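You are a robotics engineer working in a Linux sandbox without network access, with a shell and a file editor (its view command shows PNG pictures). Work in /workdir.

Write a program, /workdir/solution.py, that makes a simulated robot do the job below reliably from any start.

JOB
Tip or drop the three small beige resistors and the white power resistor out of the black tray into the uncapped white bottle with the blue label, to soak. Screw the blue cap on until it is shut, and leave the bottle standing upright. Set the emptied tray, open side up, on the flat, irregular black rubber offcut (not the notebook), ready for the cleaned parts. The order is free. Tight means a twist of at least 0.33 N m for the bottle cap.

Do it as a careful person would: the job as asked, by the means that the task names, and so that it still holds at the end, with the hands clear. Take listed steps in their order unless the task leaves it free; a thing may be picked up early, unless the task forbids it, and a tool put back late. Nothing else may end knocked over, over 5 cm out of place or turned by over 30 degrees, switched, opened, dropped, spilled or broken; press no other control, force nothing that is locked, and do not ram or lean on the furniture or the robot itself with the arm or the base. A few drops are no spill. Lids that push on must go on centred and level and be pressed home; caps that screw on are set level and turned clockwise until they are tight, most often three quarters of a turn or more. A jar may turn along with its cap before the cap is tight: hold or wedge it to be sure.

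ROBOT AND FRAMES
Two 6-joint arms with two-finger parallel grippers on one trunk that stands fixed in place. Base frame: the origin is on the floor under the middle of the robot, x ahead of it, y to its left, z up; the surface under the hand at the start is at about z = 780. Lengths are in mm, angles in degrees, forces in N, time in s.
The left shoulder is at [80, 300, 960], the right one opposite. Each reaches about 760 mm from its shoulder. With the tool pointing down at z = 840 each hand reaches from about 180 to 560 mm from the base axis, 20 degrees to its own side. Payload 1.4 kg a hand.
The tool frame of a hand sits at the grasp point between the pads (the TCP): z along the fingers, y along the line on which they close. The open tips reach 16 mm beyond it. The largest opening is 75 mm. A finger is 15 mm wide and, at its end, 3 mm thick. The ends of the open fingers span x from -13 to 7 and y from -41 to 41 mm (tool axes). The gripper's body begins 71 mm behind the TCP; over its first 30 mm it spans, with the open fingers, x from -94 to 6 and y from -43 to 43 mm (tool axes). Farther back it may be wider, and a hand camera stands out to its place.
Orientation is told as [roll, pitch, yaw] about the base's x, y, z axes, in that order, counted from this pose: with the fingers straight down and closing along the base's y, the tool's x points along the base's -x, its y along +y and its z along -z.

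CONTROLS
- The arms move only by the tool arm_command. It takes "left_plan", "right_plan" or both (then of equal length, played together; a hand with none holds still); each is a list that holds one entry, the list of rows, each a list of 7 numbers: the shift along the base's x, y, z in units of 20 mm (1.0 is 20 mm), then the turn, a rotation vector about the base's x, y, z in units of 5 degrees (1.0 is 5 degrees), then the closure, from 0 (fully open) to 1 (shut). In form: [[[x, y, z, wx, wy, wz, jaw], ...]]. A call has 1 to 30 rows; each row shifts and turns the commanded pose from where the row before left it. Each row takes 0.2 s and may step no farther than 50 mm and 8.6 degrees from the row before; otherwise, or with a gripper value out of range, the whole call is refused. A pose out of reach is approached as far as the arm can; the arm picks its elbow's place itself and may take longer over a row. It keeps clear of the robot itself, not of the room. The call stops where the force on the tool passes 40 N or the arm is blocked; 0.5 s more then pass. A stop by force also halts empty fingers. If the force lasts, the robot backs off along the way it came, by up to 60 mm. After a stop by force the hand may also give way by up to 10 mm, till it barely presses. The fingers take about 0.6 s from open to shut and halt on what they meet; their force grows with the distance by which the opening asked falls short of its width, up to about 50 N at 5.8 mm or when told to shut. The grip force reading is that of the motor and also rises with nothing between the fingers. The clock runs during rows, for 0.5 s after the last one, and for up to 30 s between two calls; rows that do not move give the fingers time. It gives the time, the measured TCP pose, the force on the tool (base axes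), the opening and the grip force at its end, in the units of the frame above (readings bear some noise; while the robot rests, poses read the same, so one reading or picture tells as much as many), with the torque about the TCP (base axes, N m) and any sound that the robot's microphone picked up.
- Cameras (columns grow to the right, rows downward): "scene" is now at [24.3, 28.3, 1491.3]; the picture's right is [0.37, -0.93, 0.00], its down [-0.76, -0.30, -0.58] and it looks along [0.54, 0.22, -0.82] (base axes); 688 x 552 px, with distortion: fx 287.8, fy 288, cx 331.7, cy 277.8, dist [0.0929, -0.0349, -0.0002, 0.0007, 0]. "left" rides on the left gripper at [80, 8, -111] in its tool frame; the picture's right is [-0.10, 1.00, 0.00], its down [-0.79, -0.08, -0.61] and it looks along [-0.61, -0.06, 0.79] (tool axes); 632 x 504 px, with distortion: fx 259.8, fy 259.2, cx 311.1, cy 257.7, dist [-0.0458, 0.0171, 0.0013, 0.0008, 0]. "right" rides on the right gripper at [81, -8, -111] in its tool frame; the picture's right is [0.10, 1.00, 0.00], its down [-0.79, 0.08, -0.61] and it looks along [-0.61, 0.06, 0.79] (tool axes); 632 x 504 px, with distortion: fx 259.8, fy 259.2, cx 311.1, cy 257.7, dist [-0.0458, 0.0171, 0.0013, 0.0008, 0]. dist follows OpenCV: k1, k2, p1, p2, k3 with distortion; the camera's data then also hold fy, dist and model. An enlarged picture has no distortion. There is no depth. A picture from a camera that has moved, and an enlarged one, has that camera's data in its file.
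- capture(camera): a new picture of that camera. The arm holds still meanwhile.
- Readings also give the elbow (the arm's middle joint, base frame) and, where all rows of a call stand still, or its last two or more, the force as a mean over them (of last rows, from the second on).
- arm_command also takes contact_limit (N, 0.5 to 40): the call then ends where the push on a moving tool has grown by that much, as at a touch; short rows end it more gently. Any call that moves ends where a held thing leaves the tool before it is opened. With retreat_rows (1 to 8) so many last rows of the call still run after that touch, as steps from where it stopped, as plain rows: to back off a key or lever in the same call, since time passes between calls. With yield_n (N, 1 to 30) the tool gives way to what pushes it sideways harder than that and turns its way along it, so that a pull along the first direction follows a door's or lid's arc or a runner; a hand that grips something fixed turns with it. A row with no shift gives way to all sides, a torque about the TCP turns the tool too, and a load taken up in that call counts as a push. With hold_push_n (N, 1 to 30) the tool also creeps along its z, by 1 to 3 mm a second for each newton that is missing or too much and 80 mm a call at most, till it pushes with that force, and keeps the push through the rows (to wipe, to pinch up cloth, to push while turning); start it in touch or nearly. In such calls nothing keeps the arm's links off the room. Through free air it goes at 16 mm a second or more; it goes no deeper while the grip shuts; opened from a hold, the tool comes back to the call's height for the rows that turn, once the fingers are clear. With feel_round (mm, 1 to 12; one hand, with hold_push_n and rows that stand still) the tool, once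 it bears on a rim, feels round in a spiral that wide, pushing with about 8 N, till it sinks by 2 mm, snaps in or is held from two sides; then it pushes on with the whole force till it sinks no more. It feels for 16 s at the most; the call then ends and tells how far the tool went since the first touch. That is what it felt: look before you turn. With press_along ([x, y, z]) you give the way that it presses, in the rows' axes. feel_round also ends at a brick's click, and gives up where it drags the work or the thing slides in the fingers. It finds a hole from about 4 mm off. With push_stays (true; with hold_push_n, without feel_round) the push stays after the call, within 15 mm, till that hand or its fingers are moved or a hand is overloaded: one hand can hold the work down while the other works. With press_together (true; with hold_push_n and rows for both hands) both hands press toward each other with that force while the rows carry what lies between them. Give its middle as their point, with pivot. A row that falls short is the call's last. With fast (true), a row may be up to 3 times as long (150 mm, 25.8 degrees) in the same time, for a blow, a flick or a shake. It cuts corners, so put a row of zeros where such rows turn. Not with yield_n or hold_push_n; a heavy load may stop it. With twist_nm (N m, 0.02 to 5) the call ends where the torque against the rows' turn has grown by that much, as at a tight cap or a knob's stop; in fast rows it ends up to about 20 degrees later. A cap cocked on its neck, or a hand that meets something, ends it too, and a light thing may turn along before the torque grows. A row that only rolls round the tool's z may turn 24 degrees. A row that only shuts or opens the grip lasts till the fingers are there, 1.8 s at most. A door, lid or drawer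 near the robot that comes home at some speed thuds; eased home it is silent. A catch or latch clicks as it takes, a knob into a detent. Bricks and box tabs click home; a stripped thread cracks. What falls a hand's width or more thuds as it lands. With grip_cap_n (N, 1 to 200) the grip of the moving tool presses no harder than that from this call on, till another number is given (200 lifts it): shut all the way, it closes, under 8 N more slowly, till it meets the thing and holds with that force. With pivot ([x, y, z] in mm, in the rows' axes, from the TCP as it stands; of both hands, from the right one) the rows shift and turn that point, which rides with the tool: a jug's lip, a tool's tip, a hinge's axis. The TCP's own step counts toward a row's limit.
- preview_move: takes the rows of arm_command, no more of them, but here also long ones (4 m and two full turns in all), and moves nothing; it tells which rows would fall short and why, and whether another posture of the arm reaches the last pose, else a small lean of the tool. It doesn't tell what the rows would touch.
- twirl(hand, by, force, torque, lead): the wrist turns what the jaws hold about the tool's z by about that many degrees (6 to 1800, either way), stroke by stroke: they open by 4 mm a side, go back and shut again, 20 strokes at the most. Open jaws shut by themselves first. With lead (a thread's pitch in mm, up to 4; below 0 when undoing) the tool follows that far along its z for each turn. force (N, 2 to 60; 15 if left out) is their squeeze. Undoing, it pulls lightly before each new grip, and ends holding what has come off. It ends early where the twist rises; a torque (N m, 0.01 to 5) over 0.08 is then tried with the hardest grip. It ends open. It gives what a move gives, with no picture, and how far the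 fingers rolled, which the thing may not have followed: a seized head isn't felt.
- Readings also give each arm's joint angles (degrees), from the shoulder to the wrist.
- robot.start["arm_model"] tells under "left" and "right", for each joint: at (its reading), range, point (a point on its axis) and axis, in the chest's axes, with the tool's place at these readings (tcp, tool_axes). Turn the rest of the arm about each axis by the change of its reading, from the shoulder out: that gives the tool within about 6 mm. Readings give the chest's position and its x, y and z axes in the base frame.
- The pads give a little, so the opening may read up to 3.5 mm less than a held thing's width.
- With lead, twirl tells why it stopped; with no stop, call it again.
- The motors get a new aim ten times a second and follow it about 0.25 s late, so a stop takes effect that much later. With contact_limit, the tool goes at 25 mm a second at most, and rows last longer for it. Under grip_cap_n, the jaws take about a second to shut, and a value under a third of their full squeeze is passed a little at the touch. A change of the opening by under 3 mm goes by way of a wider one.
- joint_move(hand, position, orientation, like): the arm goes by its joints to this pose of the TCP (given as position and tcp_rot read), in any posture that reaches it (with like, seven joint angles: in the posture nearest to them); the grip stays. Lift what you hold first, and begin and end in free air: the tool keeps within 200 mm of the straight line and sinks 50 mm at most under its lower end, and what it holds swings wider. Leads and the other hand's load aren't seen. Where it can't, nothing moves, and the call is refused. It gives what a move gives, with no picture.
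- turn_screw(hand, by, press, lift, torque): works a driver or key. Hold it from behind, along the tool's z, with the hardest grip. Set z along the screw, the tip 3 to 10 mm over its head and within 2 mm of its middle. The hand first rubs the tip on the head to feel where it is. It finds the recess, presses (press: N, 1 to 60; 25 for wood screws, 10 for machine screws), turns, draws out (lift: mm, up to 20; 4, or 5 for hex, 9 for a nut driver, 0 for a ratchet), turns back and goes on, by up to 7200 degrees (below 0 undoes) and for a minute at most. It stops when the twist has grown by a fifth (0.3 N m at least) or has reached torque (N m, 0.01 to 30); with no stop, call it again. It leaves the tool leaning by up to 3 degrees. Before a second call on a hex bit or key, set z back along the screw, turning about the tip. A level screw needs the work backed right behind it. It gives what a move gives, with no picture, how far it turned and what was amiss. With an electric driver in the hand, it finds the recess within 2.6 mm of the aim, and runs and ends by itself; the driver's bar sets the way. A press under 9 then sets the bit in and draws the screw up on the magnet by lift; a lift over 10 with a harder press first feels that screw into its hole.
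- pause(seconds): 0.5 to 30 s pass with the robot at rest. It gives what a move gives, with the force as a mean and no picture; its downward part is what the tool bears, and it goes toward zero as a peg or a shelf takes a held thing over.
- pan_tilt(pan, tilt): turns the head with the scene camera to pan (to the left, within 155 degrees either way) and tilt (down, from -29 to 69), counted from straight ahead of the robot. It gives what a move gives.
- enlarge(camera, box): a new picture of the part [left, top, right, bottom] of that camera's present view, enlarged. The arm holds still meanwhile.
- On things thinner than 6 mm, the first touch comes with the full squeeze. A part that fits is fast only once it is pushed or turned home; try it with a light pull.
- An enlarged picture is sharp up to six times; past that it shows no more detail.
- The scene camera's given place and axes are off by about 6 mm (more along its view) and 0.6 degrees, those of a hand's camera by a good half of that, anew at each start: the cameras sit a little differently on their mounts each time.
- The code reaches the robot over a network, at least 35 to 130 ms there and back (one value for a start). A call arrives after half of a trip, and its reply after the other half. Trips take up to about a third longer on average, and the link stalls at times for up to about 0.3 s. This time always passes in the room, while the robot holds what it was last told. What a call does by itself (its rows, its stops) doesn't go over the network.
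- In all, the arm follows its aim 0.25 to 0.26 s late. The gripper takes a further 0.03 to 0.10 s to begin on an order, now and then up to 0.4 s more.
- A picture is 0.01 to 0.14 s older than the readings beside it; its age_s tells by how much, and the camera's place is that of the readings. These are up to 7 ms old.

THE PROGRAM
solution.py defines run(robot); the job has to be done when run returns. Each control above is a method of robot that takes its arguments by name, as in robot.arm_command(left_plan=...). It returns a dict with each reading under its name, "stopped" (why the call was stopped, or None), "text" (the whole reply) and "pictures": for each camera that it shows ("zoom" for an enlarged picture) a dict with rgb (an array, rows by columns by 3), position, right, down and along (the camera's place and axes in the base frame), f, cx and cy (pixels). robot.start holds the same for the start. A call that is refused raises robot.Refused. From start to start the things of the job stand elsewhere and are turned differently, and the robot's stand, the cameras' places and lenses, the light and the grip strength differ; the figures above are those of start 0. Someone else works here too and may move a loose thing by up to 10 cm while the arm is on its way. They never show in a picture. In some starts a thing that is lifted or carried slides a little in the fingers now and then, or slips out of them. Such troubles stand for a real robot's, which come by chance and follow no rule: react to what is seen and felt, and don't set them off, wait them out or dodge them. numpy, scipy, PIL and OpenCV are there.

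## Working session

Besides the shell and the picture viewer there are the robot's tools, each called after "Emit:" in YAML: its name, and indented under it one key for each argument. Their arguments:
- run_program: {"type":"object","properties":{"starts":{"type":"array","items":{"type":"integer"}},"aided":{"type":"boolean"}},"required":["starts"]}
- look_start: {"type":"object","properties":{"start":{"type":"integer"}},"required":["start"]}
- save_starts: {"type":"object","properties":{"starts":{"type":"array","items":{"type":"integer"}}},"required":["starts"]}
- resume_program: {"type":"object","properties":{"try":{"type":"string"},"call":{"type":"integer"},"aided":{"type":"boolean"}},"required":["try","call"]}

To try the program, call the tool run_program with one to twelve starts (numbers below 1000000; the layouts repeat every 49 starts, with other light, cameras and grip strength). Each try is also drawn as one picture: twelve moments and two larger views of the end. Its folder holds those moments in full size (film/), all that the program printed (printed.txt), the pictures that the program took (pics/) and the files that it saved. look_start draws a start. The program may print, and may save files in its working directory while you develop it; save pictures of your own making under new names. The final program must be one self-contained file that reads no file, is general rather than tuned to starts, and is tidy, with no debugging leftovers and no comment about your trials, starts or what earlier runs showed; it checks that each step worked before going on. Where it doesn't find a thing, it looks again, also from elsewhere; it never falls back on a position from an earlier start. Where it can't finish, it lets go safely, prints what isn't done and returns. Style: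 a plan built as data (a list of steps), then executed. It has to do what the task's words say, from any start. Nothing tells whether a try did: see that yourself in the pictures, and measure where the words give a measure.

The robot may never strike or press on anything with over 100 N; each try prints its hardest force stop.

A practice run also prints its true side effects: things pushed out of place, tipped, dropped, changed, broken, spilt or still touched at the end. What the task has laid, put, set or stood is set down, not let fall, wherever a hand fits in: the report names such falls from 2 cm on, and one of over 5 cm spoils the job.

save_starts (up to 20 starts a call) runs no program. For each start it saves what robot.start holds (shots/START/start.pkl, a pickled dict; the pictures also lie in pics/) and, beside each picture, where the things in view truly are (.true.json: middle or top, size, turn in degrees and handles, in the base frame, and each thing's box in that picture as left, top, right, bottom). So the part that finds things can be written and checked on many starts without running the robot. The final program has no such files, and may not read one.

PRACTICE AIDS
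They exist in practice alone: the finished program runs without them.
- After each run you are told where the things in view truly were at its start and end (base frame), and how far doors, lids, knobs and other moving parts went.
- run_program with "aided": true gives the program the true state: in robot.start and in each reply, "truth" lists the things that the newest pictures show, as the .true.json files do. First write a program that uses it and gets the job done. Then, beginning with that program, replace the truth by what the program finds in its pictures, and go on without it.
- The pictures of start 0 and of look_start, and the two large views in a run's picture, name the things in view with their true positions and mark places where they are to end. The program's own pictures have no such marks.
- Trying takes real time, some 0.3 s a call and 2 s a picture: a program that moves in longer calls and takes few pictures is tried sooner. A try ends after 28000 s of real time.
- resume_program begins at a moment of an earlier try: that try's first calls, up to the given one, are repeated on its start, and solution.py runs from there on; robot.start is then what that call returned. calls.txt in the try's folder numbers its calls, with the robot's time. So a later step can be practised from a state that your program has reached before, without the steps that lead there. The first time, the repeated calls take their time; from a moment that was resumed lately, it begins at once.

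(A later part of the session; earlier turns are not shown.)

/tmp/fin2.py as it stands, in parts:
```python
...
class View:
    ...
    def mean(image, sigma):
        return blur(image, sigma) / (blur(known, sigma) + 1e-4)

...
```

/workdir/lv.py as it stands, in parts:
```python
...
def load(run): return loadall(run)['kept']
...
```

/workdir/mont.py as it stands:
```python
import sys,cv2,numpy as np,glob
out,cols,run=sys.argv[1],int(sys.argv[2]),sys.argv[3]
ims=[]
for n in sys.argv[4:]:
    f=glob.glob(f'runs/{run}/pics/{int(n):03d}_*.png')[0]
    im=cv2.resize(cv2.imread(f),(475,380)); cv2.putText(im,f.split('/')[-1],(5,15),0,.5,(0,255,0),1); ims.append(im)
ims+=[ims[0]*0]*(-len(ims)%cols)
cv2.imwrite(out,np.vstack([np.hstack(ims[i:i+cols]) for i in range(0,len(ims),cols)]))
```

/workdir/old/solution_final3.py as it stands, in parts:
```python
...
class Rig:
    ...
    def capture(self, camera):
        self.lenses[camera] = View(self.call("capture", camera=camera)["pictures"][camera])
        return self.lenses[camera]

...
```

Emit:
run_program:
  starts: [635,588,592,596,600,604,608,612,616,620,624,628]

```text
start 635: the program ran to its end; ended at 747 s after 604 calls; force stops 0; side effects: none; picture: runs/040_start635/film.png
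truly, at the start (base frame, mm): small resistor middle [557.0, -14.0, 788.0], turned 155.0 degrees; alcohol bottle middle [526.0, 291.0, 852.0], turned -31.0 degrees; small resistor middle [546.0, -37.0, 788.0], turned 155.0 degrees; small resistor middle [525.0, -82.0, 788.0], turned 155.0 degrees; power resistor middle [536.0, -60.0, 789.0], turned 155.0 degrees; screw tray middle [538.0, -55.0, 788.0], turned 155.0 degrees; antistatic rubber offcut middle [505.0, 109.0, 781.0], turned -90.0 degrees; bottle cap middle [570.0, 210.0, 787.0], turned -90.0 degrees; empty antistatic bag middle [550.0, 95.0, 784.0], turned -52.0 degrees; marker pen middle [745.0, 241.0, 789.0], turned 28.0 degrees; nine volt battery middle [760.0, -99.0, 804.0], turned -102.0 degrees; glass fuse middle [730.0, -550.0, 783.0], turned -20.0 degrees
truly, at the end (base frame, mm): alcohol bottle middle [512.0, 268.0, 852.0], turned -32.0 degrees; screw tray middle [494.0, 126.0, 793.0], turned 93.0 degrees; antistatic rubber offcut middle [505.0, 109.0, 781.0], turned -90.0 degrees
truly, parts that move: spray button slides from 0 (shut) to 6 (open) mm: -0 at the start, -0 to -0 on the way, -0 at the end
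Done. Both hands felt a twist of at least 0.43 N m on the cap.

start 588: the program ran to its end; ended at 687 s after 523 calls; force stops 0; side effects: none; picture: runs/040_start588/film.png
truly, at the start (base frame, mm): small resistor middle [558.0, -128.0, 788.0], turned 69.0 degrees; alcohol bottle middle [513.0, 228.0, 852.0], turned -81.0 degrees; small resistor middle [535.0, -119.0, 788.0], turned 69.0 degrees; small resistor middle [488.0, -101.0, 788.0], turned 69.0 degrees; power resistor middle [511.0, -110.0, 789.0], turned 69.0 degrees; screw tray middle [516.0, -112.0, 788.0], turned 69.0 degrees; antistatic rubber offcut middle [455.0, 73.0, 781.0], turned -90.0 degrees; bottle cap middle [520.0, 160.0, 787.0], turned -90.0 degrees; empty antistatic bag middle [500.0, 59.0, 784.0], turned -52.0 degrees; marker pen middle [695.0, 205.0, 789.0], turned 28.0 degrees; nine volt battery middle [710.0, -135.0, 804.0], turned -102.0 degrees; notebook middle [770.0, 395.0, 786.0], turned -77.0 degrees; glass fuse middle [680.0, -600.0, 783.0], turned -20.0 degrees; pliers middle [773.0, 113.0, 788.0], turned 18.0 degrees
truly, at the end (base frame, mm): alcohol bottle middle [491.0, 230.0, 852.0], turned -80.0 degrees; screw tray middle [447.0, 83.0, 794.0], turned 90.0 degrees; antistatic rubber offcut middle [455.0, 73.0, 781.0], turned -90.0 degrees
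truly, parts that move: spray button slides from 0 (shut) to 6 (open) mm: -0 at the start, -0 to -0 on the way, -0 at the end
Done. Both hands felt a twist of at least 0.52 N m on the cap.

start 592: the program ran to its end; ended at 607 s after 462 calls; force stops 0; side effects: none; picture: runs/040_start592/film.png
truly, at the start (base frame, mm): small resistor middle [507.0, -113.0, 788.0], turned -144.0 degrees; alcohol bottle middle [431.0, 299.0, 852.0], turned 26.0 degrees; small resistor middle [522.0, -133.0, 788.0], turned -144.0 degrees; small resistor middle [552.0, -173.0, 788.0], turned -144.0 degrees; power resistor middle [537.0, -153.0, 789.0], turned -144.0 degrees; screw tray middle [534.0, -149.0, 788.0], turned -144.0 degrees; antistatic rubber offcut middle [455.0, 91.0, 781.0], turned -90.0 degrees; bottle cap middle [520.0, 260.0, 787.0], turned -90.0 degrees; empty antistatic bag middle [500.0, 77.0, 784.0], turned -52.0 degrees; blackened fuse middle [670.0, -400.0, 783.0], turned 10.0 degrees; marker pen middle [695.0, 223.0, 789.0], turned 28.0 degrees; nine volt battery middle [710.0, -117.0, 804.0], turned -102.0 degrees; notebook middle [770.0, 413.0, 786.0], turned -77.0 degrees; circuit board middle [770.0, -440.0, 787.0], turned -96.0 degrees; pliers middle [773.0, 131.0, 788.0], turned 18.0 degrees
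truly, at the end (base frame, mm): alcohol bottle middle [432.0, 299.0, 852.0], turned 24.0 degrees; screw tray middle [444.0, 103.0, 793.0], turned -90.0 degrees; antistatic rubber offcut middle [455.0, 91.0, 781.0], turned -90.0 degrees
truly, parts that move: spray button slides from 0 (shut) to 6 (open) mm: -0 at the start, -0 to -0 on the way, -0 at the end
Done. Both hands felt a twist of at least 0.53 N m on the cap.

start 596: the program ran to its end; ended at 650 s after 514 calls; force stops 0; side effects: none; picture: runs/040_start596/film.png
truly, at the start (base frame, mm): small resistor middle [404.0, -38.0, 788.0], turned -66.0 degrees; alcohol bottle middle [430.0, 293.0, 852.0], turned -56.0 degrees; small resistor middle [427.0, -28.0, 788.0], turned -66.0 degrees; small resistor middle [472.0, -8.0, 788.0], turned -66.0 degrees; power resistor middle [450.0, -18.0, 789.0], turned -66.0 degrees; screw tray middle [445.0, -20.0, 788.0], turned -66.0 degrees; antistatic rubber offcut middle [455.0, 143.0, 781.0], turned -90.0 degrees; bottle cap middle [520.0, 260.0, 787.0], turned -90.0 degrees; empty antistatic bag middle [500.0, 129.0, 784.0], turned -52.0 degrees; blackened fuse middle [670.0, -400.0, 783.0], turned 10.0 degrees; marker pen middle [695.0, 275.0, 789.0], turned 28.0 degrees; nine volt battery middle [710.0, -65.0, 804.0], turned -102.0 degrees; pliers middle [773.0, 183.0, 788.0], turned 18.0 degrees; circuit board middle [770.0, -440.0, 787.0], turned -96.0 degrees; notebook middle [770.0, 465.0, 786.0], turned -77.0 degrees; cross screwdriver middle [780.0, 65.0, 795.0], turned -28.0 degrees
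truly, at the end (base frame, mm): alcohol bottle middle [406.0, 268.0, 852.0], turned -56.0 degrees; screw tray middle [448.0, 152.0, 794.0], turned -90.0 degrees; antistatic rubber offcut middle [455.0, 143.0, 781.0], turned -90.0 degrees
truly, parts that move: spray button slides from 0 (shut) to 6 (open) mm: -0 at the start, -0 to -0 on the way, -0 at the end
Done. Both hands felt a twist of at least 0.43 N m on the cap.

start 600: the program ran to its end; ended at 127 s after 81 calls; force stops 0; side effects: none; picture: runs/040_start600/film.png
truly, at the start (base frame, mm): small resistor middle [475.0, -390.0, 788.0], turned -15.0 degrees; alcohol bottle middle [504.0, 89.0, 852.0], turned 78.0 degrees; small resistor middle [482.0, -366.0, 788.0], turned -15.0 degrees; small resistor middle [495.0, -318.0, 788.0], turned -15.0 degrees; power resistor middle [488.0, -342.0, 789.0], turned -15.0 degrees; screw tray middle [487.0, -347.0, 788.0], turned -15.0 degrees; antistatic rubber offcut middle [455.0, -103.0, 781.0], turned -90.0 degrees; bottle cap middle [520.0, 160.0, 787.0], turned -90.0 degrees; black test probe middle [530.0, -794.0, 790.0], turned -87.0 degrees; red test probe middle [530.0, -821.0, 790.0], turned -87.0 degrees; notebook middle [770.0, 219.0, 786.0], turned -77.0 degrees; marker pen middle [695.0, 29.0, 789.0], turned 28.0 degrees; empty antistatic bag middle [500.0, -117.0, 784.0], turned -52.0 degrees
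truly, at the end (base frame, mm): small resistor middle [475.0, -390.0, 788.0], turned -15.0 degrees; alcohol bottle middle [504.0, 89.0, 852.0], turned 78.0 degrees; small resistor middle [482.0, -366.0, 788.0], turned -15.0 degrees; small resistor middle [495.0, -318.0, 788.0], turned -15.0 degrees; power resistor middle [488.0, -342.0, 789.0], turned -15.0 degrees; screw tray middle [487.0, -347.0, 788.0], turned -15.0 degrees; antistatic rubber offcut middle [455.0, -103.0, 781.0], turned -90.0 degrees
Trying to find the things and calibrate the hands: the left camera does not recognise the bench.
Trying to find the things and calibrate the hands: the left camera does not recognise the bench.
Trying to find the things and calibrate the hands: the left camera does not recognise the bench.
Not done: find the things and calibrate the hands; drop the resistors into the bottle; lay the cap on the bottle; screw the cap tight; set the tray on the offcut; leave the bottle upright where it stood; only 0 of the 4 resistors were seen to go into the bottle.

start 604: the program ran to its end; ended at 620 s after 473 calls; force stops 0; side effects: none; picture: runs/040_start604/film.png
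truly, at the start (base frame, mm): small resistor middle [527.0, -185.0, 788.0], turned 119.0 degrees; alcohol bottle middle [443.0, 219.0, 852.0], turned 115.0 degrees; small resistor middle [505.0, -197.0, 788.0], turned 119.0 degrees; small resistor middle [462.0, -222.0, 788.0], turned 119.0 degrees; power resistor middle [484.0, -209.0, 789.0], turned 119.0 degrees; screw tray middle [488.0, -207.0, 788.0], turned 119.0 degrees; antistatic rubber offcut middle [455.0, -24.0, 781.0], turned -90.0 degrees; bottle cap middle [520.0, 160.0, 787.0], turned -90.0 degrees; empty antistatic bag middle [500.0, -38.0, 784.0], turned -52.0 degrees; nine volt battery middle [710.0, -232.0, 804.0], turned -102.0 degrees; marker pen middle [695.0, 108.0, 789.0], turned 28.0 degrees; notebook middle [770.0, 298.0, 786.0], turned -77.0 degrees; glass fuse middle [680.0, -600.0, 783.0], turned -20.0 degrees; cross screwdriver middle [780.0, -102.0, 795.0], turned -28.0 degrees
truly, at the end (base frame, mm): alcohol bottle middle [444.0, 220.0, 852.0], turned 106.0 degrees; screw tray middle [445.0, -8.0, 793.0], turned 91.0 degrees; antistatic rubber offcut middle [455.0, -24.0, 781.0], turned -90.0 degrees
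truly, parts that move: spray button slides from 0 (shut) to 6 (open) mm: -0 at the start, -0 to -0 on the way, -0 at the end
Trying to drop the resistors into the bottle: the small resistor is no longer seen where it was.
Done. Both hands felt a twist of at least 0.42 N m on the cap.

start 608: the program ran to its end; ended at 663 s after 511 calls; force stops 0; side effects: none; picture: runs/040_start608/film.png
truly, at the start (base frame, mm): small resistor middle [176.0, -532.0, 788.0], turned -79.0 degrees; alcohol bottle middle [441.0, -82.0, 852.0], turned -123.0 degrees; small resistor middle [201.0, -527.0, 788.0], turned -79.0 degrees; small resistor middle [250.0, -517.0, 788.0], turned -79.0 degrees; power resistor middle [226.0, -522.0, 789.0], turned -79.0 degrees; screw tray middle [221.0, -523.0, 788.0], turned -79.0 degrees; antistatic rubber offcut middle [300.0, -343.0, 781.0], turned -135.0 degrees; nine volt battery middle [333.0, -671.0, 804.0], turned -147.0 degrees; blackened fuse middle [120.0, -827.0, 783.0], turned -35.0 degrees; lithium cell middle [364.0, -834.0, 794.0], turned -131.0 degrees; lithium cell middle [348.0, -853.0, 794.0], turned -131.0 degrees; cell tray middle [339.0, -863.0, 788.0], turned -131.0 degrees; cross screwdriver middle [474.0, -629.0, 795.0], turned -73.0 degrees; empty antistatic bag middle [321.0, -385.0, 784.0], turned -97.0 degrees; circuit board middle [163.0, -926.0, 787.0], turned -141.0 degrees; pliers middle [553.0, -540.0, 788.0], turned -27.0 degrees
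truly, at the end (base frame, mm): small resistor middle [446.0, -97.0, 797.0], turned -131.0 degrees; alcohol bottle middle [437.0, -84.0, 852.0], turned -124.0 degrees; small resistor middle [449.0, -83.0, 788.0], turned -116.0 degrees; small resistor middle [454.0, -94.0, 788.0], turned -116.0 degrees; power resistor middle [426.0, -83.0, 812.0], turned 179.0 degrees; screw tray middle [301.0, -329.0, 794.0], turned 45.0 degrees; antistatic rubber offcut middle [300.0, -343.0, 781.0], turned -135.0 degrees
truly, parts that move: spray button slides from 0 (shut) to 6 (open) mm: -0 at the start, -0 to -0 on the way, -0 at the end
Done. Both hands felt a twist of at least 0.53 N m on the cap.

start 612: the program ran to its end; ended at 664 s after 496 calls; force stops 0; side effects: none; picture: runs/040_start612/film.png
truly, at the start (base frame, mm): small resistor middle [528.0, -112.0, 788.0], turned -52.0 degrees; alcohol bottle middle [441.0, 240.0, 852.0], turned 116.0 degrees; small resistor middle [547.0, -96.0, 788.0], turned -52.0 degrees; small resistor middle [587.0, -66.0, 788.0], turned -52.0 degrees; power resistor middle [567.0, -81.0, 789.0], turned -52.0 degrees; screw tray middle [563.0, -84.0, 788.0], turned -52.0 degrees; antistatic rubber offcut middle [455.0, 113.0, 781.0], turned -90.0 degrees; bottle cap middle [520.0, 210.0, 787.0], turned -90.0 degrees; empty antistatic bag middle [500.0, 99.0, 784.0], turned -52.0 degrees; nine volt battery middle [710.0, -95.0, 804.0], turned -102.0 degrees; marker pen middle [695.0, 245.0, 789.0], turned 28.0 degrees; circuit board middle [770.0, -490.0, 787.0], turned -96.0 degrees
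truly, at the end (base frame, mm): alcohol bottle middle [421.0, 256.0, 852.0], turned 109.0 degrees; screw tray middle [448.0, 130.0, 793.0], turned -90.0 degrees; antistatic rubber offcut middle [455.0, 113.0, 781.0], turned -90.0 degrees
truly, parts that move: spray button slides from 0 (shut) to 6 (open) mm: -0 at the start, -0 to -0 on the way, -0 at the end
Done. Both hands felt a twist of at least 0.49 N m on the cap.

start 616: the program ran to its end; ended at 679 s after 492 calls; force stops 0; side effects: none; picture: runs/040_start616/film.png
truly, at the start (base frame, mm): small resistor middle [428.0, -76.0, 788.0], turned -166.0 degrees; alcohol bottle middle [458.0, 302.0, 852.0], turned -126.0 degrees; small resistor middle [434.0, -101.0, 788.0], turned -166.0 degrees; small resistor middle [446.0, -149.0, 788.0], turned -166.0 degrees; power resistor middle [440.0, -125.0, 789.0], turned -166.0 degrees; screw tray middle [439.0, -120.0, 788.0], turned -166.0 degrees; antistatic rubber offcut middle [455.0, 48.0, 781.0], turned -90.0 degrees; bottle cap middle [520.0, 210.0, 787.0], turned -90.0 degrees; empty antistatic bag middle [500.0, 34.0, 784.0], turned -52.0 degrees; marker pen middle [695.0, 180.0, 789.0], turned 28.0 degrees; nine volt battery middle [710.0, -160.0, 804.0], turned -102.0 degrees; glass fuse middle [680.0, -550.0, 783.0], turned -20.0 degrees; notebook middle [770.0, 370.0, 786.0], turned -77.0 degrees; pliers middle [773.0, 88.0, 788.0], turned 18.0 degrees
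truly, at the end (base frame, mm): alcohol bottle middle [434.0, 291.0, 852.0], turned -130.0 degrees; screw tray middle [446.0, 63.0, 793.0], turned 90.0 degrees; antistatic rubber offcut middle [455.0, 48.0, 781.0], turned -90.0 degrees
truly, parts that move: spray button slides from 0 (shut) to 6 (open) mm: -0 at the start, -0 to -0 on the way, -0 at the end
Trying to drop the resistors into the bottle: the small resistor is no longer seen where it was.
Done. Both hands felt a twist of at least 0.52 N m on the cap.

start 620: the program ran to its end; ended at 563 s after 442 calls; force stops 0; side effects: none; picture: runs/040_start620/film.png
truly, at the start (base frame, mm): small resistor middle [547.0, -314.0, 788.0], turned 40.0 degrees; alcohol bottle middle [384.0, 145.0, 852.0], turned 101.0 degrees; small resistor middle [531.0, -295.0, 788.0], turned 40.0 degrees; small resistor middle [499.0, -257.0, 788.0], turned 40.0 degrees; power resistor middle [515.0, -276.0, 789.0], turned 40.0 degrees; screw tray middle [518.0, -280.0, 788.0], turned 40.0 degrees; antistatic rubber offcut middle [455.0, -62.0, 781.0], turned -90.0 degrees; bottle cap middle [520.0, 210.0, 787.0], turned -90.0 degrees; black test probe middle [530.0, -744.0, 790.0], turned -87.0 degrees; red test probe middle [530.0, -771.0, 790.0], turned -87.0 degrees; notebook middle [770.0, 260.0, 786.0], turned -77.0 degrees; marker pen middle [695.0, 70.0, 789.0], turned 28.0 degrees; empty antistatic bag middle [500.0, -76.0, 784.0], turned -52.0 degrees; black test lead middle [376.0, -998.0, 786.0]
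truly, at the end (base frame, mm): alcohol bottle middle [384.0, 148.0, 852.0], turned 99.0 degrees; screw tray middle [447.0, -47.0, 793.0], turned 89.0 degrees; antistatic rubber offcut middle [455.0, -62.0, 781.0], turned -90.0 degrees
Done. Both hands felt a twist of at least 0.52 N m on the cap.

start 624: the program ran to its end; ended at 661 s after 487 calls; force stops 0; side effects: none; picture: runs/040_start624/film.png
truly, at the start (base frame, mm): small resistor middle [507.0, -173.0, 788.0], turned 109.0 degrees; alcohol bottle middle [500.0, 184.0, 852.0], turned -111.0 degrees; small resistor middle [484.0, -181.0, 788.0], turned 109.0 degrees; small resistor middle [437.0, -198.0, 788.0], turned 109.0 degrees; power resistor middle [460.0, -190.0, 789.0], turned 109.0 degrees; screw tray middle [465.0, -188.0, 788.0], turned 109.0 degrees; antistatic rubber offcut middle [405.0, 8.0, 781.0], turned -90.0 degrees; bottle cap middle [470.0, 260.0, 787.0], turned -90.0 degrees; nine volt battery middle [660.0, -200.0, 804.0], turned -102.0 degrees; marker pen middle [645.0, 140.0, 789.0], turned 28.0 degrees; empty antistatic bag middle [450.0, -6.0, 784.0], turned -52.0 degrees; notebook middle [720.0, 330.0, 786.0], turned -77.0 degrees; circuit board middle [720.0, -440.0, 787.0], turned -96.0 degrees; cross screwdriver middle [730.0, -70.0, 795.0], turned -28.0 degrees; lithium cell middle [799.0, -258.0, 794.0], turned -86.0 degrees; lithium cell middle [797.0, -233.0, 794.0], turned -86.0 degrees
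truly, at the end (base frame, mm): alcohol bottle middle [499.0, 153.0, 852.0], turned -111.0 degrees; screw tray middle [396.0, 19.0, 794.0], turned 90.0 degrees; antistatic rubber offcut middle [405.0, 8.0, 781.0], turned -90.0 degrees
Done. Both hands felt a twist of at least 0.54 N m on the cap.

start 628: the program ran to its end; ended at 1393 s after 1109 calls; force stops 0; side effects: none; picture: runs/040_start628/film.png
truly, at the start (base frame, mm): small resistor middle [355.0, -480.0, 788.0], turned 19.0 degrees; alcohol bottle middle [498.0, -31.0, 852.0], turned 15.0 degrees; small resistor middle [347.0, -457.0, 788.0], turned 19.0 degrees; small resistor middle [330.0, -409.0, 788.0], turned 19.0 degrees; power resistor middle [338.0, -433.0, 789.0], turned 19.0 degrees; screw tray middle [340.0, -438.0, 788.0], turned 19.0 degrees; antistatic rubber offcut middle [406.0, -237.0, 781.0], turned -135.0 degrees; empty antistatic bag middle [428.0, -279.0, 784.0], turned -97.0 degrees; bottle cap middle [552.0, -184.0, 787.0], turned -135.0 degrees; nine volt battery middle [439.0, -565.0, 804.0], turned -147.0 degrees; marker pen middle [669.0, -314.0, 789.0], turned -17.0 degrees; cross screwdriver middle [581.0, -523.0, 795.0], turned -73.0 degrees
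truly, at the end (base frame, mm): small resistor middle [512.0, -51.0, 803.0], turned -100.0 degrees; alcohol bottle middle [500.0, -57.0, 852.0], turned 25.0 degrees; small resistor middle [518.0, -64.0, 795.0], turned -113.0 degrees; small resistor middle [505.0, -49.0, 808.0], turned -100.0 degrees; power resistor middle [499.0, -56.0, 801.0], turned -167.0 degrees; screw tray middle [404.0, -222.0, 793.0], turned 45.0 degrees; antistatic rubber offcut middle [406.0, -237.0, 781.0], turned -135.0 degrees; black test probe middle [-115.0, -865.0, 790.0], turned -132.0 degrees; red test probe middle [-135.0, -885.0, 790.0], turned -132.0 degrees; circuit board middle [233.0, -856.0, 787.0], turned -141.0 degrees
truly, parts that move: spray button slides from 0 (shut) to 6 (open) mm: -0 at the start, -0 to -0 on the way, -0 at the end
Trying to drop the resistors into the bottle: the right hand was stopped: stopped in row 1 (right hand): the held thing left the tool; the commanded pose is now the measured one.
Trying to drop the resistors into the bottle: the small resistor does not come to rest over the bottle's mouth.
Trying to drop the resistors into the bottle: the small resistor does not come to rest over the bottle's mouth.
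Trying to drop the resistors into the bottle: the small resistor does not come to rest over the bottle's mouth.
Trying to drop the resistors into the bottle: the small resistor does not come to rest over the bottle's mouth.
Trying to drop the resistors into the bottle: the small resistor does not come to rest over the bottle's mouth.
Trying to drop the resistors into the bottle: the small resistor does not come to rest over the bottle's mouth.
Trying to drop the resistors into the bottle: the small resistor does not come to rest over the bottle's mouth.
Trying to drop the resistors into the bottle: the small resistor does not come to rest over the bottle's mouth.
Trying to drop the resistors into the bottle: the small resistor does not come to rest over the bottle's mouth.
Done. Both hands felt a twist of at least 0.46 N m on the cap.
```

```bash
cd /workdir && ls runs/040_start600/pics | grep png | tr '\n' ' '; echo; awk '{printf "%s:%s ", $1,substr($4,1,4)} END{print ""}' runs/040_start600/calls.txt; cat src/20_bench.py | sed -n '/^class Bench/,$p'
```

```text
000_left.png 000_right.png 000_scene.png 003_scene.png 004_zoom.png 005_zoom.png 012_zoom.png 013_zoom.png 014_zoom.png 015_zoom.png 016_zoom.png 017_zoom.png 018_zoom.png 019_zoom.png 020_scene.png 021_scene.png 022_scene.png 023_zoom.png 024_zoom.png 025_zoom.png 026_zoom.png 030_left.png 031_zoom.png 035_left.png 036_zoom.png 040_left.png 043_left.png 047_left.png 054_left.png 055_zoom.png 058_left.png 059_zoom.png 063_left.png 067_left.png 071_left.png 078_left.png 079_zoom.png 082_left.png 083_zoom.png 087_left.png 091_left.png 094_left.png 
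1:pan_ 2:paus 3:capt 4:enla 5:enla 6:arm_ 7:arm_ 8:arm_ 9:arm_ 10:enla 11:enla 12:enla 13:enla 14:enla 15:enla 16:enla 17:enla 18:capt 19:capt 20:capt 21:enla 22:enla 23:enla 24:enla 25:arm_ 26:paus 27:capt 28:enla 29:arm_ 30:paus 31:capt 32:enla 33:arm_ 34:paus 35:capt 36:arm_ 37:paus 38:capt 39:arm_ 40:paus 41:capt 42:arm_ 43:arm_ 44:arm_ 45:paus 46:capt 47:enla 48:arm_ 49:paus 50:capt 51:enla 52:arm_ 53:paus 54:capt 55:arm_ 56:paus 57:capt 58:arm_ 59:paus 60:capt 61:arm_ 62:arm_ 63:arm_ 64:paus 65:capt 66:enla 67:arm_ 68:paus 69:capt 70:enla 71:arm_ 72:paus 73:capt 74:arm_ 75:paus 76:capt 77:arm_ 78:paus 79:capt 80:arm_ 81:arm_ 
class Bench:
    """The bench from above, a cell per mm. Its grain tells where a hand's camera truly is."""

    LOW, SHAPE = np.array([0, -850]), (950, 1550)

    def __init__(self, views):
        self.wood = np.zeros(self.SHAPE, bool)
        self.rgb = np.zeros((*self.SHAPE, 3), np.uint8)
        total, count = np.zeros((2, *self.SHAPE), np.float32)
        for view in views:
            corners = view.on_level(view.size * [[0, 0], [1, 0], [0, 1], [1, 1]], BENCH_Z)
            first, last = self.cells(corners.min(0)), self.cells(corners.max(0))
            if (last - first).min() < 20:
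                continue
            part = np.s_[first[0]:last[0], first[1]:last[1]]
            grid = level_grid(self.LOW + first, last - first, BENCH_Z)
            rgb, valid = view.sample(grid), view.sees(grid)
            wood = wood_mask(rgb, valid)
            grain, known = grain_of(rgb, wood, 1.0)
            self.wood[part][valid] = wood[valid]
            self.rgb[part][valid] = rgb[valid]
            total[part] += grain
            count[part] += known
        light = self.rgb[..., 1] > 0.8 * wood_colour(self.rgb, self.wood)[1]
        bare = blobs(morph(self.wood & light, cv2.MORPH_OPEN, 4), 20000)
        if not bare:
            raise Failed("no bench top is in view")
        self.top = hull_mask(self.SHAPE, max(bare, key=len)[:, ::-1])
        off_top = cv2.distanceTransform(np.uint8(~self.top), cv2.DIST_L2, 5)
        self.near_top = off_top <= 30
        self.blind = behind_arms(level_grid(self.LOW, self.SHAPE, BENCH_Z), 60) & (off_top < 200)
        self.grain, self.known = self.top * total / np.maximum(count, 1), self.top * np.minimum(count, 1)

    def cells(self, points):
        return np.clip(np.rint(np.asarray(points)[..., :2] - self.LOW), 0, np.array(self.SHAPE) - 1).astype(int)

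    def read(self, layer, points):
        at = self.cells(points)
        return layer[at[..., 0], at[..., 1]]

    def patch(self, points):
        """The cells within the convex hull of these points."""
        return hull_mask(self.SHAPE, (np.asarray(points)[:, :2] - self.LOW)[:, ::-1])

    def behind(self, view, points):
        """The cells that a convex thing hides from a camera."""
        return self.patch(view.on_level(view.project(points), BENCH_Z))

    def specks(self):
        """How each cell's colour differs from that of its surroundings."""
        return np.log((blur(self.rgb, 1.0) + 12) / (cv2.medianBlur(self.rgb, 45) + np.float32(12)))

    def window(self, layer, low, shape):
        at = np.asarray(low[:2]) - self.LOW
        return cv2.warpAffine(layer, np.float32([[1, 0, -at[1]], [0, 1, -at[0]]]), (shape[1], shape[0]))

    @staticmethod
    def grain_in(view, grid):
        rays = grid - view.pose.p
        far = np.linalg.norm(rays, axis=-1)
        valid = view.sees(grid) & (far < 520) & (-rays[..., 2] > 0.33 * far)
        rgb = view.sample(grid, cv2.GaussianBlur(view.rgb, (0, 0), 0.6))
        return grain_of(rgb, wood_mask(rgb, valid), 0.8)

    def rough_fix(self, view, grid, reach):
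        """Seeks patches of grain in the map and takes the camera pose that most of them agree on."""
        half = 24
        grain, known = self.grain_in(view, grid)
        mapped = self.window(self.grain, grid[0, 0] - reach, np.array(grid.shape[:2]) + 2 * reach)
        spots, scores = [], []
        for i in range(half, grid.shape[0] - half, 30):
            for j in range(half, grid.shape[1] - half, 30):
                patch = np.s_[i - half:i + half, j - half:j + half]
                if known[patch].mean() > 0.5:
                    around = mapped[i - half:i + half + 2 * reach, j - half:j + half + 2 * reach]
                    score = cv2.matchTemplate(around, grain[patch], cv2.TM_CCORR) / max((grain[patch] ** 2).sum(), 500)
                    if score.max() > 0.25:
                        spots.append(grid[i, j])
                        scores.append(score)
        if len(spots) < 6:
            return None
        peaks = np.array([np.unravel_index(score.argmax(), score.shape) for score in scores]) - reach
        slides = slide_jacobian(view, np.array(spots))
        draws = np.random.default_rng(0).integers(len(spots), size=(1500, 4))
        a, b = slides[draws].reshape(-1, 8, 6), peaks[draws].reshape(-1, 8, 1)
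        prior = np.diag(np.repeat([8.0, 2.0], 3) ** -2)
        guesses = np.linalg.solve(a.transpose(0, 2, 1) @ a + prior, a.transpose(0, 2, 1) @ b)[..., 0]
        at = np.clip(np.rint(np.einsum("nij,gj->gni", slides, guesses)).astype(int) + reach, 0, 2 * reach)
        lenient = np.array([cv2.dilate(score, disc(1)) for score in scores]).clip(0) ** 2
        best = guesses[lenient[np.arange(len(spots)), at[..., 0], at[..., 1]].sum(1).argmax()]
        return view.placed(view.pose.moved(best[:3], best[3:]))

    def fine_fix(self, view, grid):
        """Lays all the grain in view onto the map; gives the view so placed and how well it matches."""
        mapped, has = (self.window(layer, grid[0, 0], grid.shape) for layer in (self.grain, self.known))
        layers = np.dstack([mapped, *np.gradient(mapped), has])
        for _ in range(4):
            grain, known = self.grain_in(view, grid)
            at = 2 * np.argwhere((known * has)[::2, ::2] > 0)
            if len(at) < 2000:
                return view, 0.0
            at = at[::len(at) // 15000 + 1]
            seen, slides = grain[at[:, 0], at[:, 1]], slide_jacobian(view, grid[at[:, 0], at[:, 1]])
            change = np.zeros(6)
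            for _ in range(8):
                got = pick(layers, (at + slides @ change)[None, :, ::-1])[0]
                slope = np.einsum("ni,nij->nj", got[:, 1:3], slides) * (got[:, 3:] > 0.99)
                change += 1.4 * np.linalg.solve(slope.T @ slope + np.eye(6), slope.T @ (seen - got[:, 0]))
            view = view.placed(view.pose.moved(change[:3], change[3:]))
            if abs(slides @ change).max() < 1.0:
                break
        return view, float(seen @ got[:, 0] / (np.linalg.norm(seen) * np.linalg.norm(got[:, 0]) + 1e-6))

    def fix(self, view, reach, swings):
        """The view at its true pose, or None where its grain isn't found in the map."""
        ahead = view.pose.R @ unit([0, -0.35, 1])
        middle = view.pose.p + ahead * min(300, (BENCH_Z - view.pose.p[2]) / min(ahead[2], -0.1))
        grid = level_grid(np.rint(middle) - 230, (460, 460), BENCH_Z)
        for swing in swings:
            rough = self.rough_fix(view.placed(view.pose.moved(0, swing)), grid, reach)
            if rough is not None:
                fine, match = self.fine_fix(rough, grid)
                note("   match", round(match, 2), swing)
                if match > 0.4:
                    return fine
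        return None
```

```bash
cd /workdir && python mont.py /tmp/a.png 4 040_start600 20 15 16 23 24 40 43 47; python -c "
import cv2; a=cv2.imread('/tmp/a.png'); cv2.imwrite('/tmp/a.png',cv2.resize(a,None,fx=.85,fy=.85,interpolation=cv2.INTER_AREA))"; sed -n '/^def wood_colour/,/^def slide_jac/p' src/20_bench.py; cat runs/040_start600/pics/015_zoom.json; sed -n 1,30p lv.py
```

```text
def wood_colour(rgb, valid):
    """The wood is the lightest of the large warm surfaces; the floor is darker."""
    colours = rgb[valid].astype(np.float32)[::7]
    warm = colours[(colours[:, 0] > 120) & (colours[:, 0] > 1.12 * colours[:, 2])]
    if len(warm) < 50:
        return np.float32([235, 195, 160])
    return np.median(warm[warm[:, 1] > 0.82 * np.percentile(warm[:, 1], 93)], 0)


def wood_mask(rgb, valid):
    off = np.log((blur(rgb, 1.0) + 4) / (wood_colour(rgb, valid) + 4))
    return valid & (off[..., 1] > -0.45) & (abs(np.diff(off, axis=-1)) < [0.13, 0.11]).all(-1)


def dark_mask(rgb, valid):
    return valid & (rgb.max(-1) < 0.42 * wood_colour(rgb, valid).max())


def grain_of(rgb, wood, smooth):
    """The wood's grain at even contrast, and where it is known."""
    known = morph(wood, cv2.MORPH_ERODE, 3).astype(np.float32)

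    def mean(image, sigma):
        return blur(image, sigma) / (blur(known, sigma) + 1e-4)

    tone = np.log(rgb[..., 1:].sum(-1, dtype=np.float32) + 8) * known
    detail = (mean(tone, smooth) - mean(tone, 4.0)) * known
    detail = (detail - mean(detail, 4.0)) * known
    return np.clip(detail / (mean(abs(detail), 12.0) + 1e-3), -3, 3) * known, known


def slide_jacobian(view, points):
{"position": [22.7, -12.3, 1484.6], "right": [-0.1751, -0.9846, 0.0], "down": [-0.8515, 0.1514, -0.5019], "along": [0.4942, -0.0879, -0.8649], "f": 1355.6, "cx": 463.3, "cy": 233.9, "age_s": 0.024}import pickle,sys,glob,cv2,os,time
from mont import mont
for _f in sorted(glob.glob('/workdir/src/[1-8]*.py')): exec(compile(open(_f).read(),_f,'exec'))
np.set_printoptions(precision=2,suppress=True,linewidth=200)
Pose.__repr__ = lambda s: f"<{s.p.round(1)} x{s.R[:,0].round(2).tolist()} z{s.R[:,2].round(2).tolist()}>"
VERB=[False]
def note(*a):
    if VERB[0]: print(*a)
def keep(n,v=None,**k): return v
def _lazy(s,k):
    if k in('rgb','covered'): s.__dict__[k]=cv2.imdecode(s.__dict__['_'+k],-1); return s.__dict__[k]
    raise AttributeError(k)
View.__getattr__=_lazy
def rundir(run):
    a=str(run).split('.'); return glob.glob(f'/workdir/runs/{int(a[0]):03d}_'+(f'start{a[1]}' if len(a)>1 else '*'))[0]
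def loadall(run):
    D=pickle.load(open(rundir(run)+'/log.pkl','rb'))
    for d in D['kept']:
        for k,v in list(d.items()):
            if isinstance(v,tuple) and len(v)==3 and isinstance(v[0],str) and v[0]=='pose': d[k]=Pose(v[1],v[2])
        if 'view' in d:
            v=View.__new__(View); v.__dict__=d['view']; v.pose=Pose(*v.pose); d['view']=v
            if v.rgb.ndim<3: v._rgb=v.__dict__.pop('rgb'); v._covered=v.__dict__.pop('covered')
    return D
def load(run): return loadall(run)['kept']
def bgr(v,cover=False):
    im=v.rgb[:,:,::-1].copy()
    if cover: cv2.drawContours(im,cv2.findContours(v.covered,1,1)[0],-1,(0,255,255),1)
    return im
SH={s.name:s for s in[OFFCUT,TRAY,BOTTLE,CAP,SMALL_RESISTOR,POWER_RESISTOR]};SH['capped']=SH['capped bottle']=CAPPED_BOTTLE
```

View /tmp/a.png

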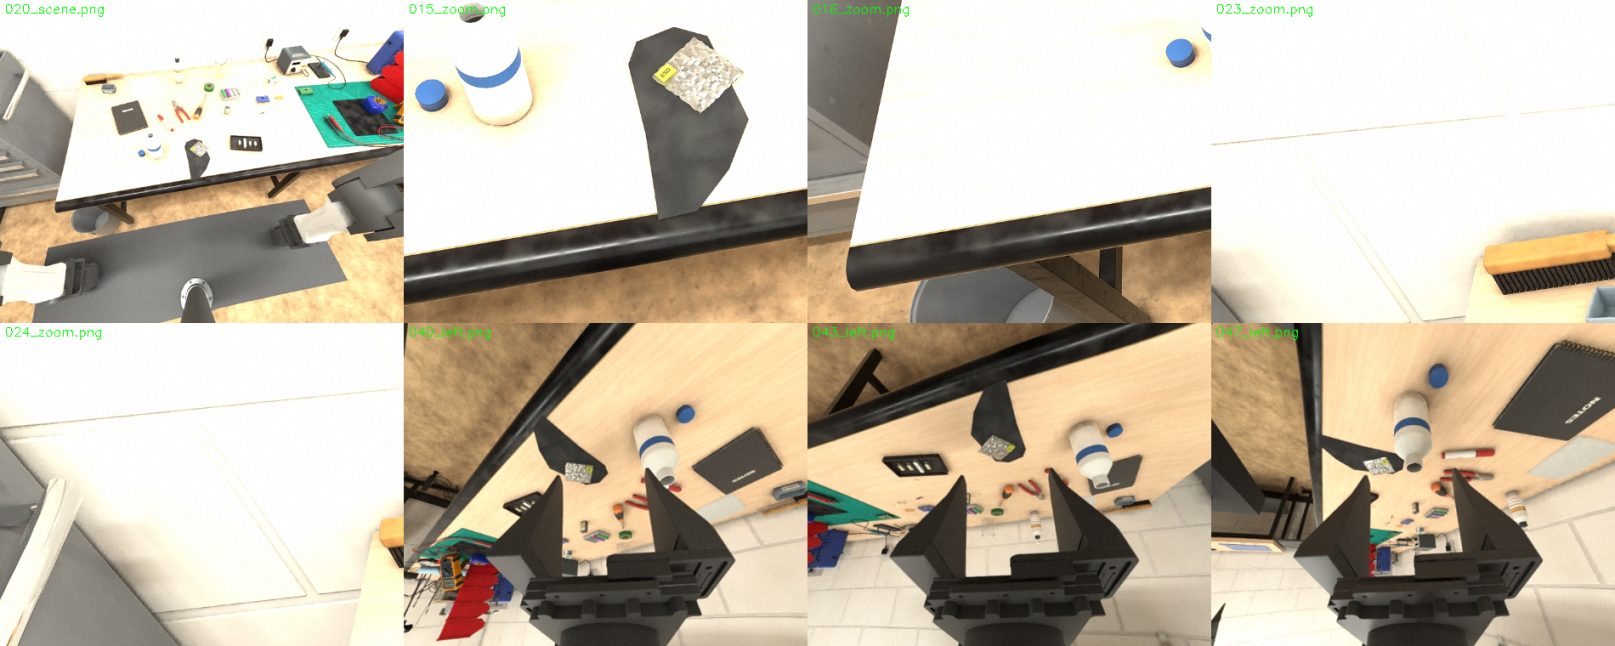

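```bash
cd /workdir && mv mont.py pm.py && cat > mont.py <<'EOF'
import cv2,numpy as np
def mont(ims,out,cols=4,size=(475,380)):
    ims=[cv2.resize(i,size,interpolation=cv2.INTER_AREA) for i in ims]; ims+=[ims[0]*0]*(-len(ims)%cols)
    cv2.imwrite(out,np.vstack([np.hstack(ims[i:i+cols]) for i in range(0,len(ims),cols)]))
EOF
python - <<'EOF'
import glob,cv2,numpy as np,json,os
from mont import mont
rows={}
for d in sorted(glob.glob('runs/0[2-4]*')):
    z=sorted(glob.glob(d+'/pics/*_scene.png'))
    if len(z)<3: continue
    s=int(d.split('start')[1].split('_')[0]) if 'start' in d else None
    out=[]
    for f in (z[0],z[1],z[2]):
        im=cv2.imread(f); j=json.load(open(f[:-3]+'json'))
        P=np.array([[x,y,780] for x in range(480,640,10) for y in range(-200,100,10)])-j['position']
        u=(P@j['right']/(P@j['along'])*j['f']+j['cx']).astype(int).clip(0,687); v=(P@j['down']/(P@j['along'])*j['f']+j['cy']).astype(int).clip(0,551)
        out.append((np.percentile(im[v,u],75,axis=0)[::-1].astype(int).tolist(),int(im.mean())))
    rows[s]=out
print(len(rows))
R=sorted(rows.items(),key=lambda r:-r[1][2][0][2])
for r in R[:14]+R[len(R)//2:len(R)//2+2]+R[-4:]: print(r)
mont([cv2.imread(f'runs/040_start600/pics/{n}_scene.png') for n in ('000','003','020')],'/tmp/a.png',3,(420,336))
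EOF
```

```text
127
(600, [([255, 255, 254], 191), ([255, 255, 255], 188), ([255, 255, 255], 183)])
(42, [([255, 253, 200], 173), ([255, 253, 201], 167), ([255, 255, 217], 165)])
(5, [([253, 228, 182], 145), ([254, 228, 183], 151), ([255, 242, 199], 149)])
(3, [([245, 211, 174], 154), ([255, 231, 194], 136), ([255, 233, 196], 137)])
(531, [([245, 204, 169], 144), ([245, 205, 169], 151), ([255, 233, 193], 150)])
(67, [([255, 213, 174], 148), ([255, 232, 190], 150), ([255, 232, 190], 150)])
(268, [([255, 225, 187], 155), ([255, 226, 187], 146), ([255, 226, 188], 146)])
(604, [([252, 206, 168], 154), ([252, 207, 169], 152), ([255, 228, 187], 150)])
(71, [([238, 211, 172], 135), ([248, 226, 185], 137), ([248, 226, 185], 137)])
(331, [([242, 210, 173], 150), ([242, 210, 174], 148), ([252, 223, 185], 148)])
(150, [([211, 194, 166], 129), ([225, 211, 182], 122), ([226, 211, 182], 122)])
(616, [([240, 203, 163], 143), ([239, 202, 162], 145), ([254, 224, 182], 142)])
(76, [([249, 214, 169], 136), ([252, 224, 181], 141), ([252, 224, 181], 141)])
(103, [([228, 198, 164], 143), ([245, 216, 179], 136), ([245, 216, 179], 136)])
(226, [([214, 182, 144], 118), ([226, 195, 154], 122), ([226, 195, 154], 122)])
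(70, [([213, 176, 139], 126), ([229, 193, 153], 122), ([229, 193, 153], 122)])
(129, [([199, 154, 113], 110), ([213, 166, 124], 104), ([213, 166, 124], 104)])
(121, [([193, 157, 123], 108), ([195, 158, 123], 108), ([195, 158, 123], 108)])
(635, [([166, 133, 101], 96), ([167, 134, 102], 91), ([183, 148, 114], 91)])
(317, [([173, 142, 110], 100), ([174, 142, 109], 95), ([173, 142, 109], 95)])
```

View /tmp/a.png

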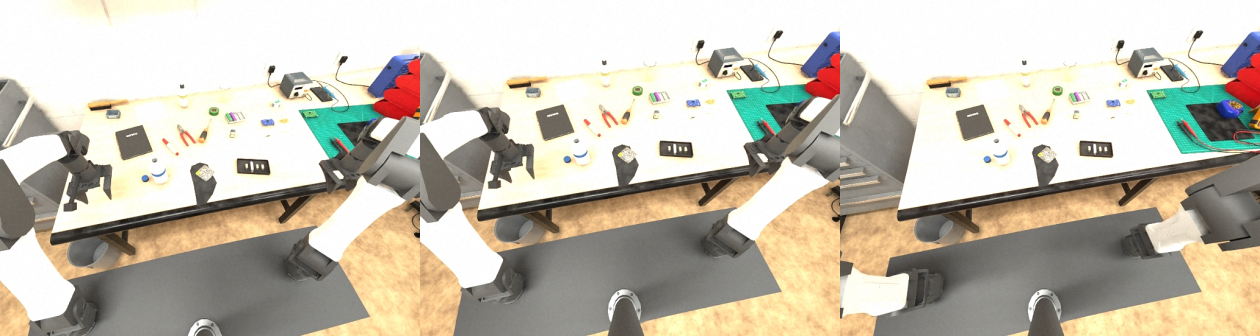

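```bash
cd /workdir && md5sum old/solution_final3.py solution.py && cat > solution.py <<'EOF'
import numpy as np
def wood(p):
    P=np.array([[x,y,780] for x in range(420,640,10) for y in range(-200,100,10)])-p['position']
    u=(P@p['right']/(P@p['along'])*p['f']+p['cx']).astype(int).clip(0,687); v=(P@p['down']/(P@p['along'])*p['f']+p['cy']).astype(int).clip(0,551)
    c=p['rgb'][v,u]
    return np.percentile(c,75,axis=0).tolist(), np.percentile(c,8,axis=0).tolist(), int(p['rgb'].mean())
def run(robot):
    for pan,tilt in [(-10,60),(-10,50),(-10,40),(-10,32),(-10,25),(20,35),(-35,35),(-10,60)]:
        robot.pan_tilt(pan=pan,tilt=tilt)
        a=wood(robot.capture(camera='scene')['pictures']['scene'])
        robot.pause(seconds=2)
        print(pan,tilt,a,wood(robot.capture(camera='scene')['pictures']['scene']))
    raise RuntimeError('probe only')
EOF
```

```text
8054467c1fb91afd5d2dea7b19074c2c  old/solution_final3.py
8054467c1fb91afd5d2dea7b19074c2c  solution.py
```

Emit:
run_program:
  starts: [600,12]
  aided: true

```text
start 600: the program crashed; ended at 33 s after 32 calls; force stops 0; side effects: none; picture: runs/041_start600/film.png
truly, at the start (base frame, mm): small resistor middle [475.0, -390.0, 788.0], turned -15.0 degrees; alcohol bottle middle [504.0, 89.0, 852.0], turned 78.0 degrees; small resistor middle [482.0, -366.0, 788.0], turned -15.0 degrees; small resistor middle [495.0, -318.0, 788.0], turned -15.0 degrees; power resistor middle [488.0, -342.0, 789.0], turned -15.0 degrees; screw tray middle [487.0, -347.0, 788.0], turned -15.0 degrees; antistatic rubber offcut middle [455.0, -103.0, 781.0], turned -90.0 degrees; bottle cap middle [520.0, 160.0, 787.0], turned -90.0 degrees; black test probe middle [530.0, -794.0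, 790.0], turned -87.0 degrees; red test probe middle [530.0, -821.0, 790.0], turned -87.0 degrees; notebook middle [770.0, 219.0, 786.0], turned -77.0 degrees; marker pen middle [695.0, 29.0, 789.0], turned 28.0 degrees; empty antistatic bag middle [500.0, -117.0, 784.0], turned -52.0 degrees
truly, at the end (base frame, mm): small resistor middle [475.0, -390.0, 788.0], turned -15.0 degrees; alcohol bottle middle [504.0, 89.0, 852.0], turned 78.0 degrees; small resistor middle [482.0, -366.0, 788.0], turned -15.0 degrees; small resistor middle [495.0, -318.0, 788.0], turned -15.0 degrees; power resistor middle [488.0, -342.0, 789.0], turned -15.0 degrees; screw tray middle [487.0, -347.0, 788.0], turned -15.0 degrees; antistatic rubber offcut middle [455.0, -103.0, 781.0], turned -90.0 degrees; bottle cap middle [520.0, 160.0, 787.0], turned -90.0 degrees; black test probe middle [530.0, -794.0, 790.0], turned -87.0 degrees; red test probe middle [530.0, -821.0, 790.0], turned -87.0 degrees; notebook middle [770.0, 219.0, 786.0], turned -77.0 degrees; marker pen middle [695.0, 29.0, 789.0], turned 28.0 degrees; blackened fuse middle [670.0, -500.0, 783.0], turned 10.0 degrees; empty antistatic bag middle [500.0, -117.0, 784.0], turned -52.0 degrees
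-10 60 ([255.0, 255.0, 255.0], [97.72, 96.0, 89.72], 188) ([255.0, 255.0, 255.0], [98.72, 96.0, 90.0], 188)
-10 50 ([255.0, 255.0, 254.0], [98.0, 95.0, 90.0], 195) ([255.0, 255.0, 255.0], [98.0, 94.0, 89.0], 195)
-10 40 ([255.0, 255.0, 254.0], [98.0, 95.0, 90.0], 205) ([255.0, 255.0, 254.0], [98.0, 96.0, 91.0], 205)
-10 32 ([255.0, 255.0, 254.0], [99.0, 95.72, 90.72], 214) ([255.0, 255.0, 254.0], [99.0, 94.72, 89.0], 214)
-10 25 ([255.0, 255.0, 253.0], [99.0, 96.0, 89.72], 223) ([255.0, 255.0, 252.0], [98.72, 96.0, 90.0], 223)
20 35 ([255.0, 255.0, 253.0], [97.0, 93.0, 87.0], 217) ([255.0, 255.0, 253.0], [96.0, 92.72, 87.0], 217)
-35 35 ([255.0, 255.0, 254.0], [98.0, 94.0, 88.0], 212) ([255.0, 255.0, 254.0], [98.0, 94.0, 89.0], 212)
-10 60 ([255.0, 255.0, 255.0], [98.72, 95.0, 89.0], 188) ([255.0, 255.0, 255.0], [98.0, 95.0, 89.0], 188)
Traceback (most recent call last):
  File "solution.py", line 13, in run
    raise RuntimeError('probe only')
RuntimeError: probe only

start 12: the program crashed; ended at 35 s after 32 calls; force stops 0; side effects: none; picture: runs/041_start12/film.png
truly, at the start (base frame, mm): small resistor middle [475.0, -390.0, 788.0], turned -15.0 degrees; alcohol bottle middle [504.0, 89.0, 852.0], turned 78.0 degrees; small resistor middle [482.0, -366.0, 788.0], turned -15.0 degrees; small resistor middle [495.0, -318.0, 788.0], turned -15.0 degrees; power resistor middle [488.0, -342.0, 789.0], turned -15.0 degrees; screw tray middle [487.0, -347.0, 788.0], turned -15.0 degrees; antistatic rubber offcut middle [455.0, -103.0, 781.0], turned -90.0 degrees; bottle cap middle [520.0, 160.0, 787.0], turned -90.0 degrees; black test probe middle [530.0, -794.0, 790.0], turned -87.0 degrees; red test probe middle [530.0, -821.0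, 790.0], turned -87.0 degrees; notebook middle [770.0, 219.0, 786.0], turned -77.0 degrees; marker pen middle [695.0, 29.0, 789.0], turned 28.0 degrees; empty antistatic bag middle [500.0, -117.0, 784.0], turned -52.0 degrees
truly, at the end (base frame, mm): small resistor middle [475.0, -390.0, 788.0], turned -15.0 degrees; alcohol bottle middle [504.0, 89.0, 852.0], turned 78.0 degrees; small resistor middle [482.0, -366.0, 788.0], turned -15.0 degrees; small resistor middle [495.0, -318.0, 788.0], turned -15.0 degrees; power resistor middle [488.0, -342.0, 789.0], turned -15.0 degrees; screw tray middle [487.0, -347.0, 788.0], turned -15.0 degrees; antistatic rubber offcut middle [455.0, -103.0, 781.0], turned -90.0 degrees; bottle cap middle [520.0, 160.0, 787.0], turned -90.0 degrees; black test probe middle [530.0, -794.0, 790.0], turned -87.0 degrees; red test probe middle [530.0, -821.0, 790.0], turned -87.0 degrees; notebook middle [770.0, 219.0, 786.0], turned -77.0 degrees; marker pen middle [695.0, 29.0, 789.0], turned 28.0 degrees; blackened fuse middle [670.0, -500.0, 783.0], turned 10.0 degrees; empty antistatic bag middle [500.0, -117.0, 784.0], turned -52.0 degrees
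-10 60 ([249.0, 216.0, 168.0], [65.0, 59.0, 53.0], 141) ([251.0, 221.0, 173.0], [68.0, 61.0, 54.0], 144)
-10 50 ([252.0, 221.0, 173.0], [67.0, 59.0, 54.0], 152) ([252.0, 221.25, 173.0], [68.0, 60.0, 54.0], 152)
-10 40 ([253.0, 222.25, 174.0], [68.0, 61.0, 54.0], 161) ([253.0, 222.0, 174.0], [67.0, 61.0, 54.0], 161)
-10 32 ([254.0, 223.0, 174.0], [69.0, 61.72, 56.72], 174) ([254.0, 223.0, 174.0], [68.0, 61.72, 56.0], 174)
-10 25 ([254.0, 224.0, 175.0], [68.72, 62.0, 55.72], 186) ([254.0, 224.0, 175.0], [69.0, 61.72, 55.0], 186)
20 35 ([253.0, 222.25, 174.0], [68.0, 61.0, 55.0], 167) ([253.0, 223.0, 175.0], [67.0, 61.0, 55.0], 167)
-35 35 ([254.0, 223.0, 173.0], [68.0, 61.0, 54.72], 170) ([254.0, 223.0, 173.0], [68.0, 59.72, 54.0], 170)
-10 60 ([251.0, 221.0, 173.0], [67.72, 61.0, 55.0], 144) ([251.0, 221.0, 172.0], [67.0, 60.0, 54.0], 144)
Traceback (most recent call last):
  File "solution.py", line 13, in run
    raise RuntimeError('probe only')
RuntimeError: probe only
```

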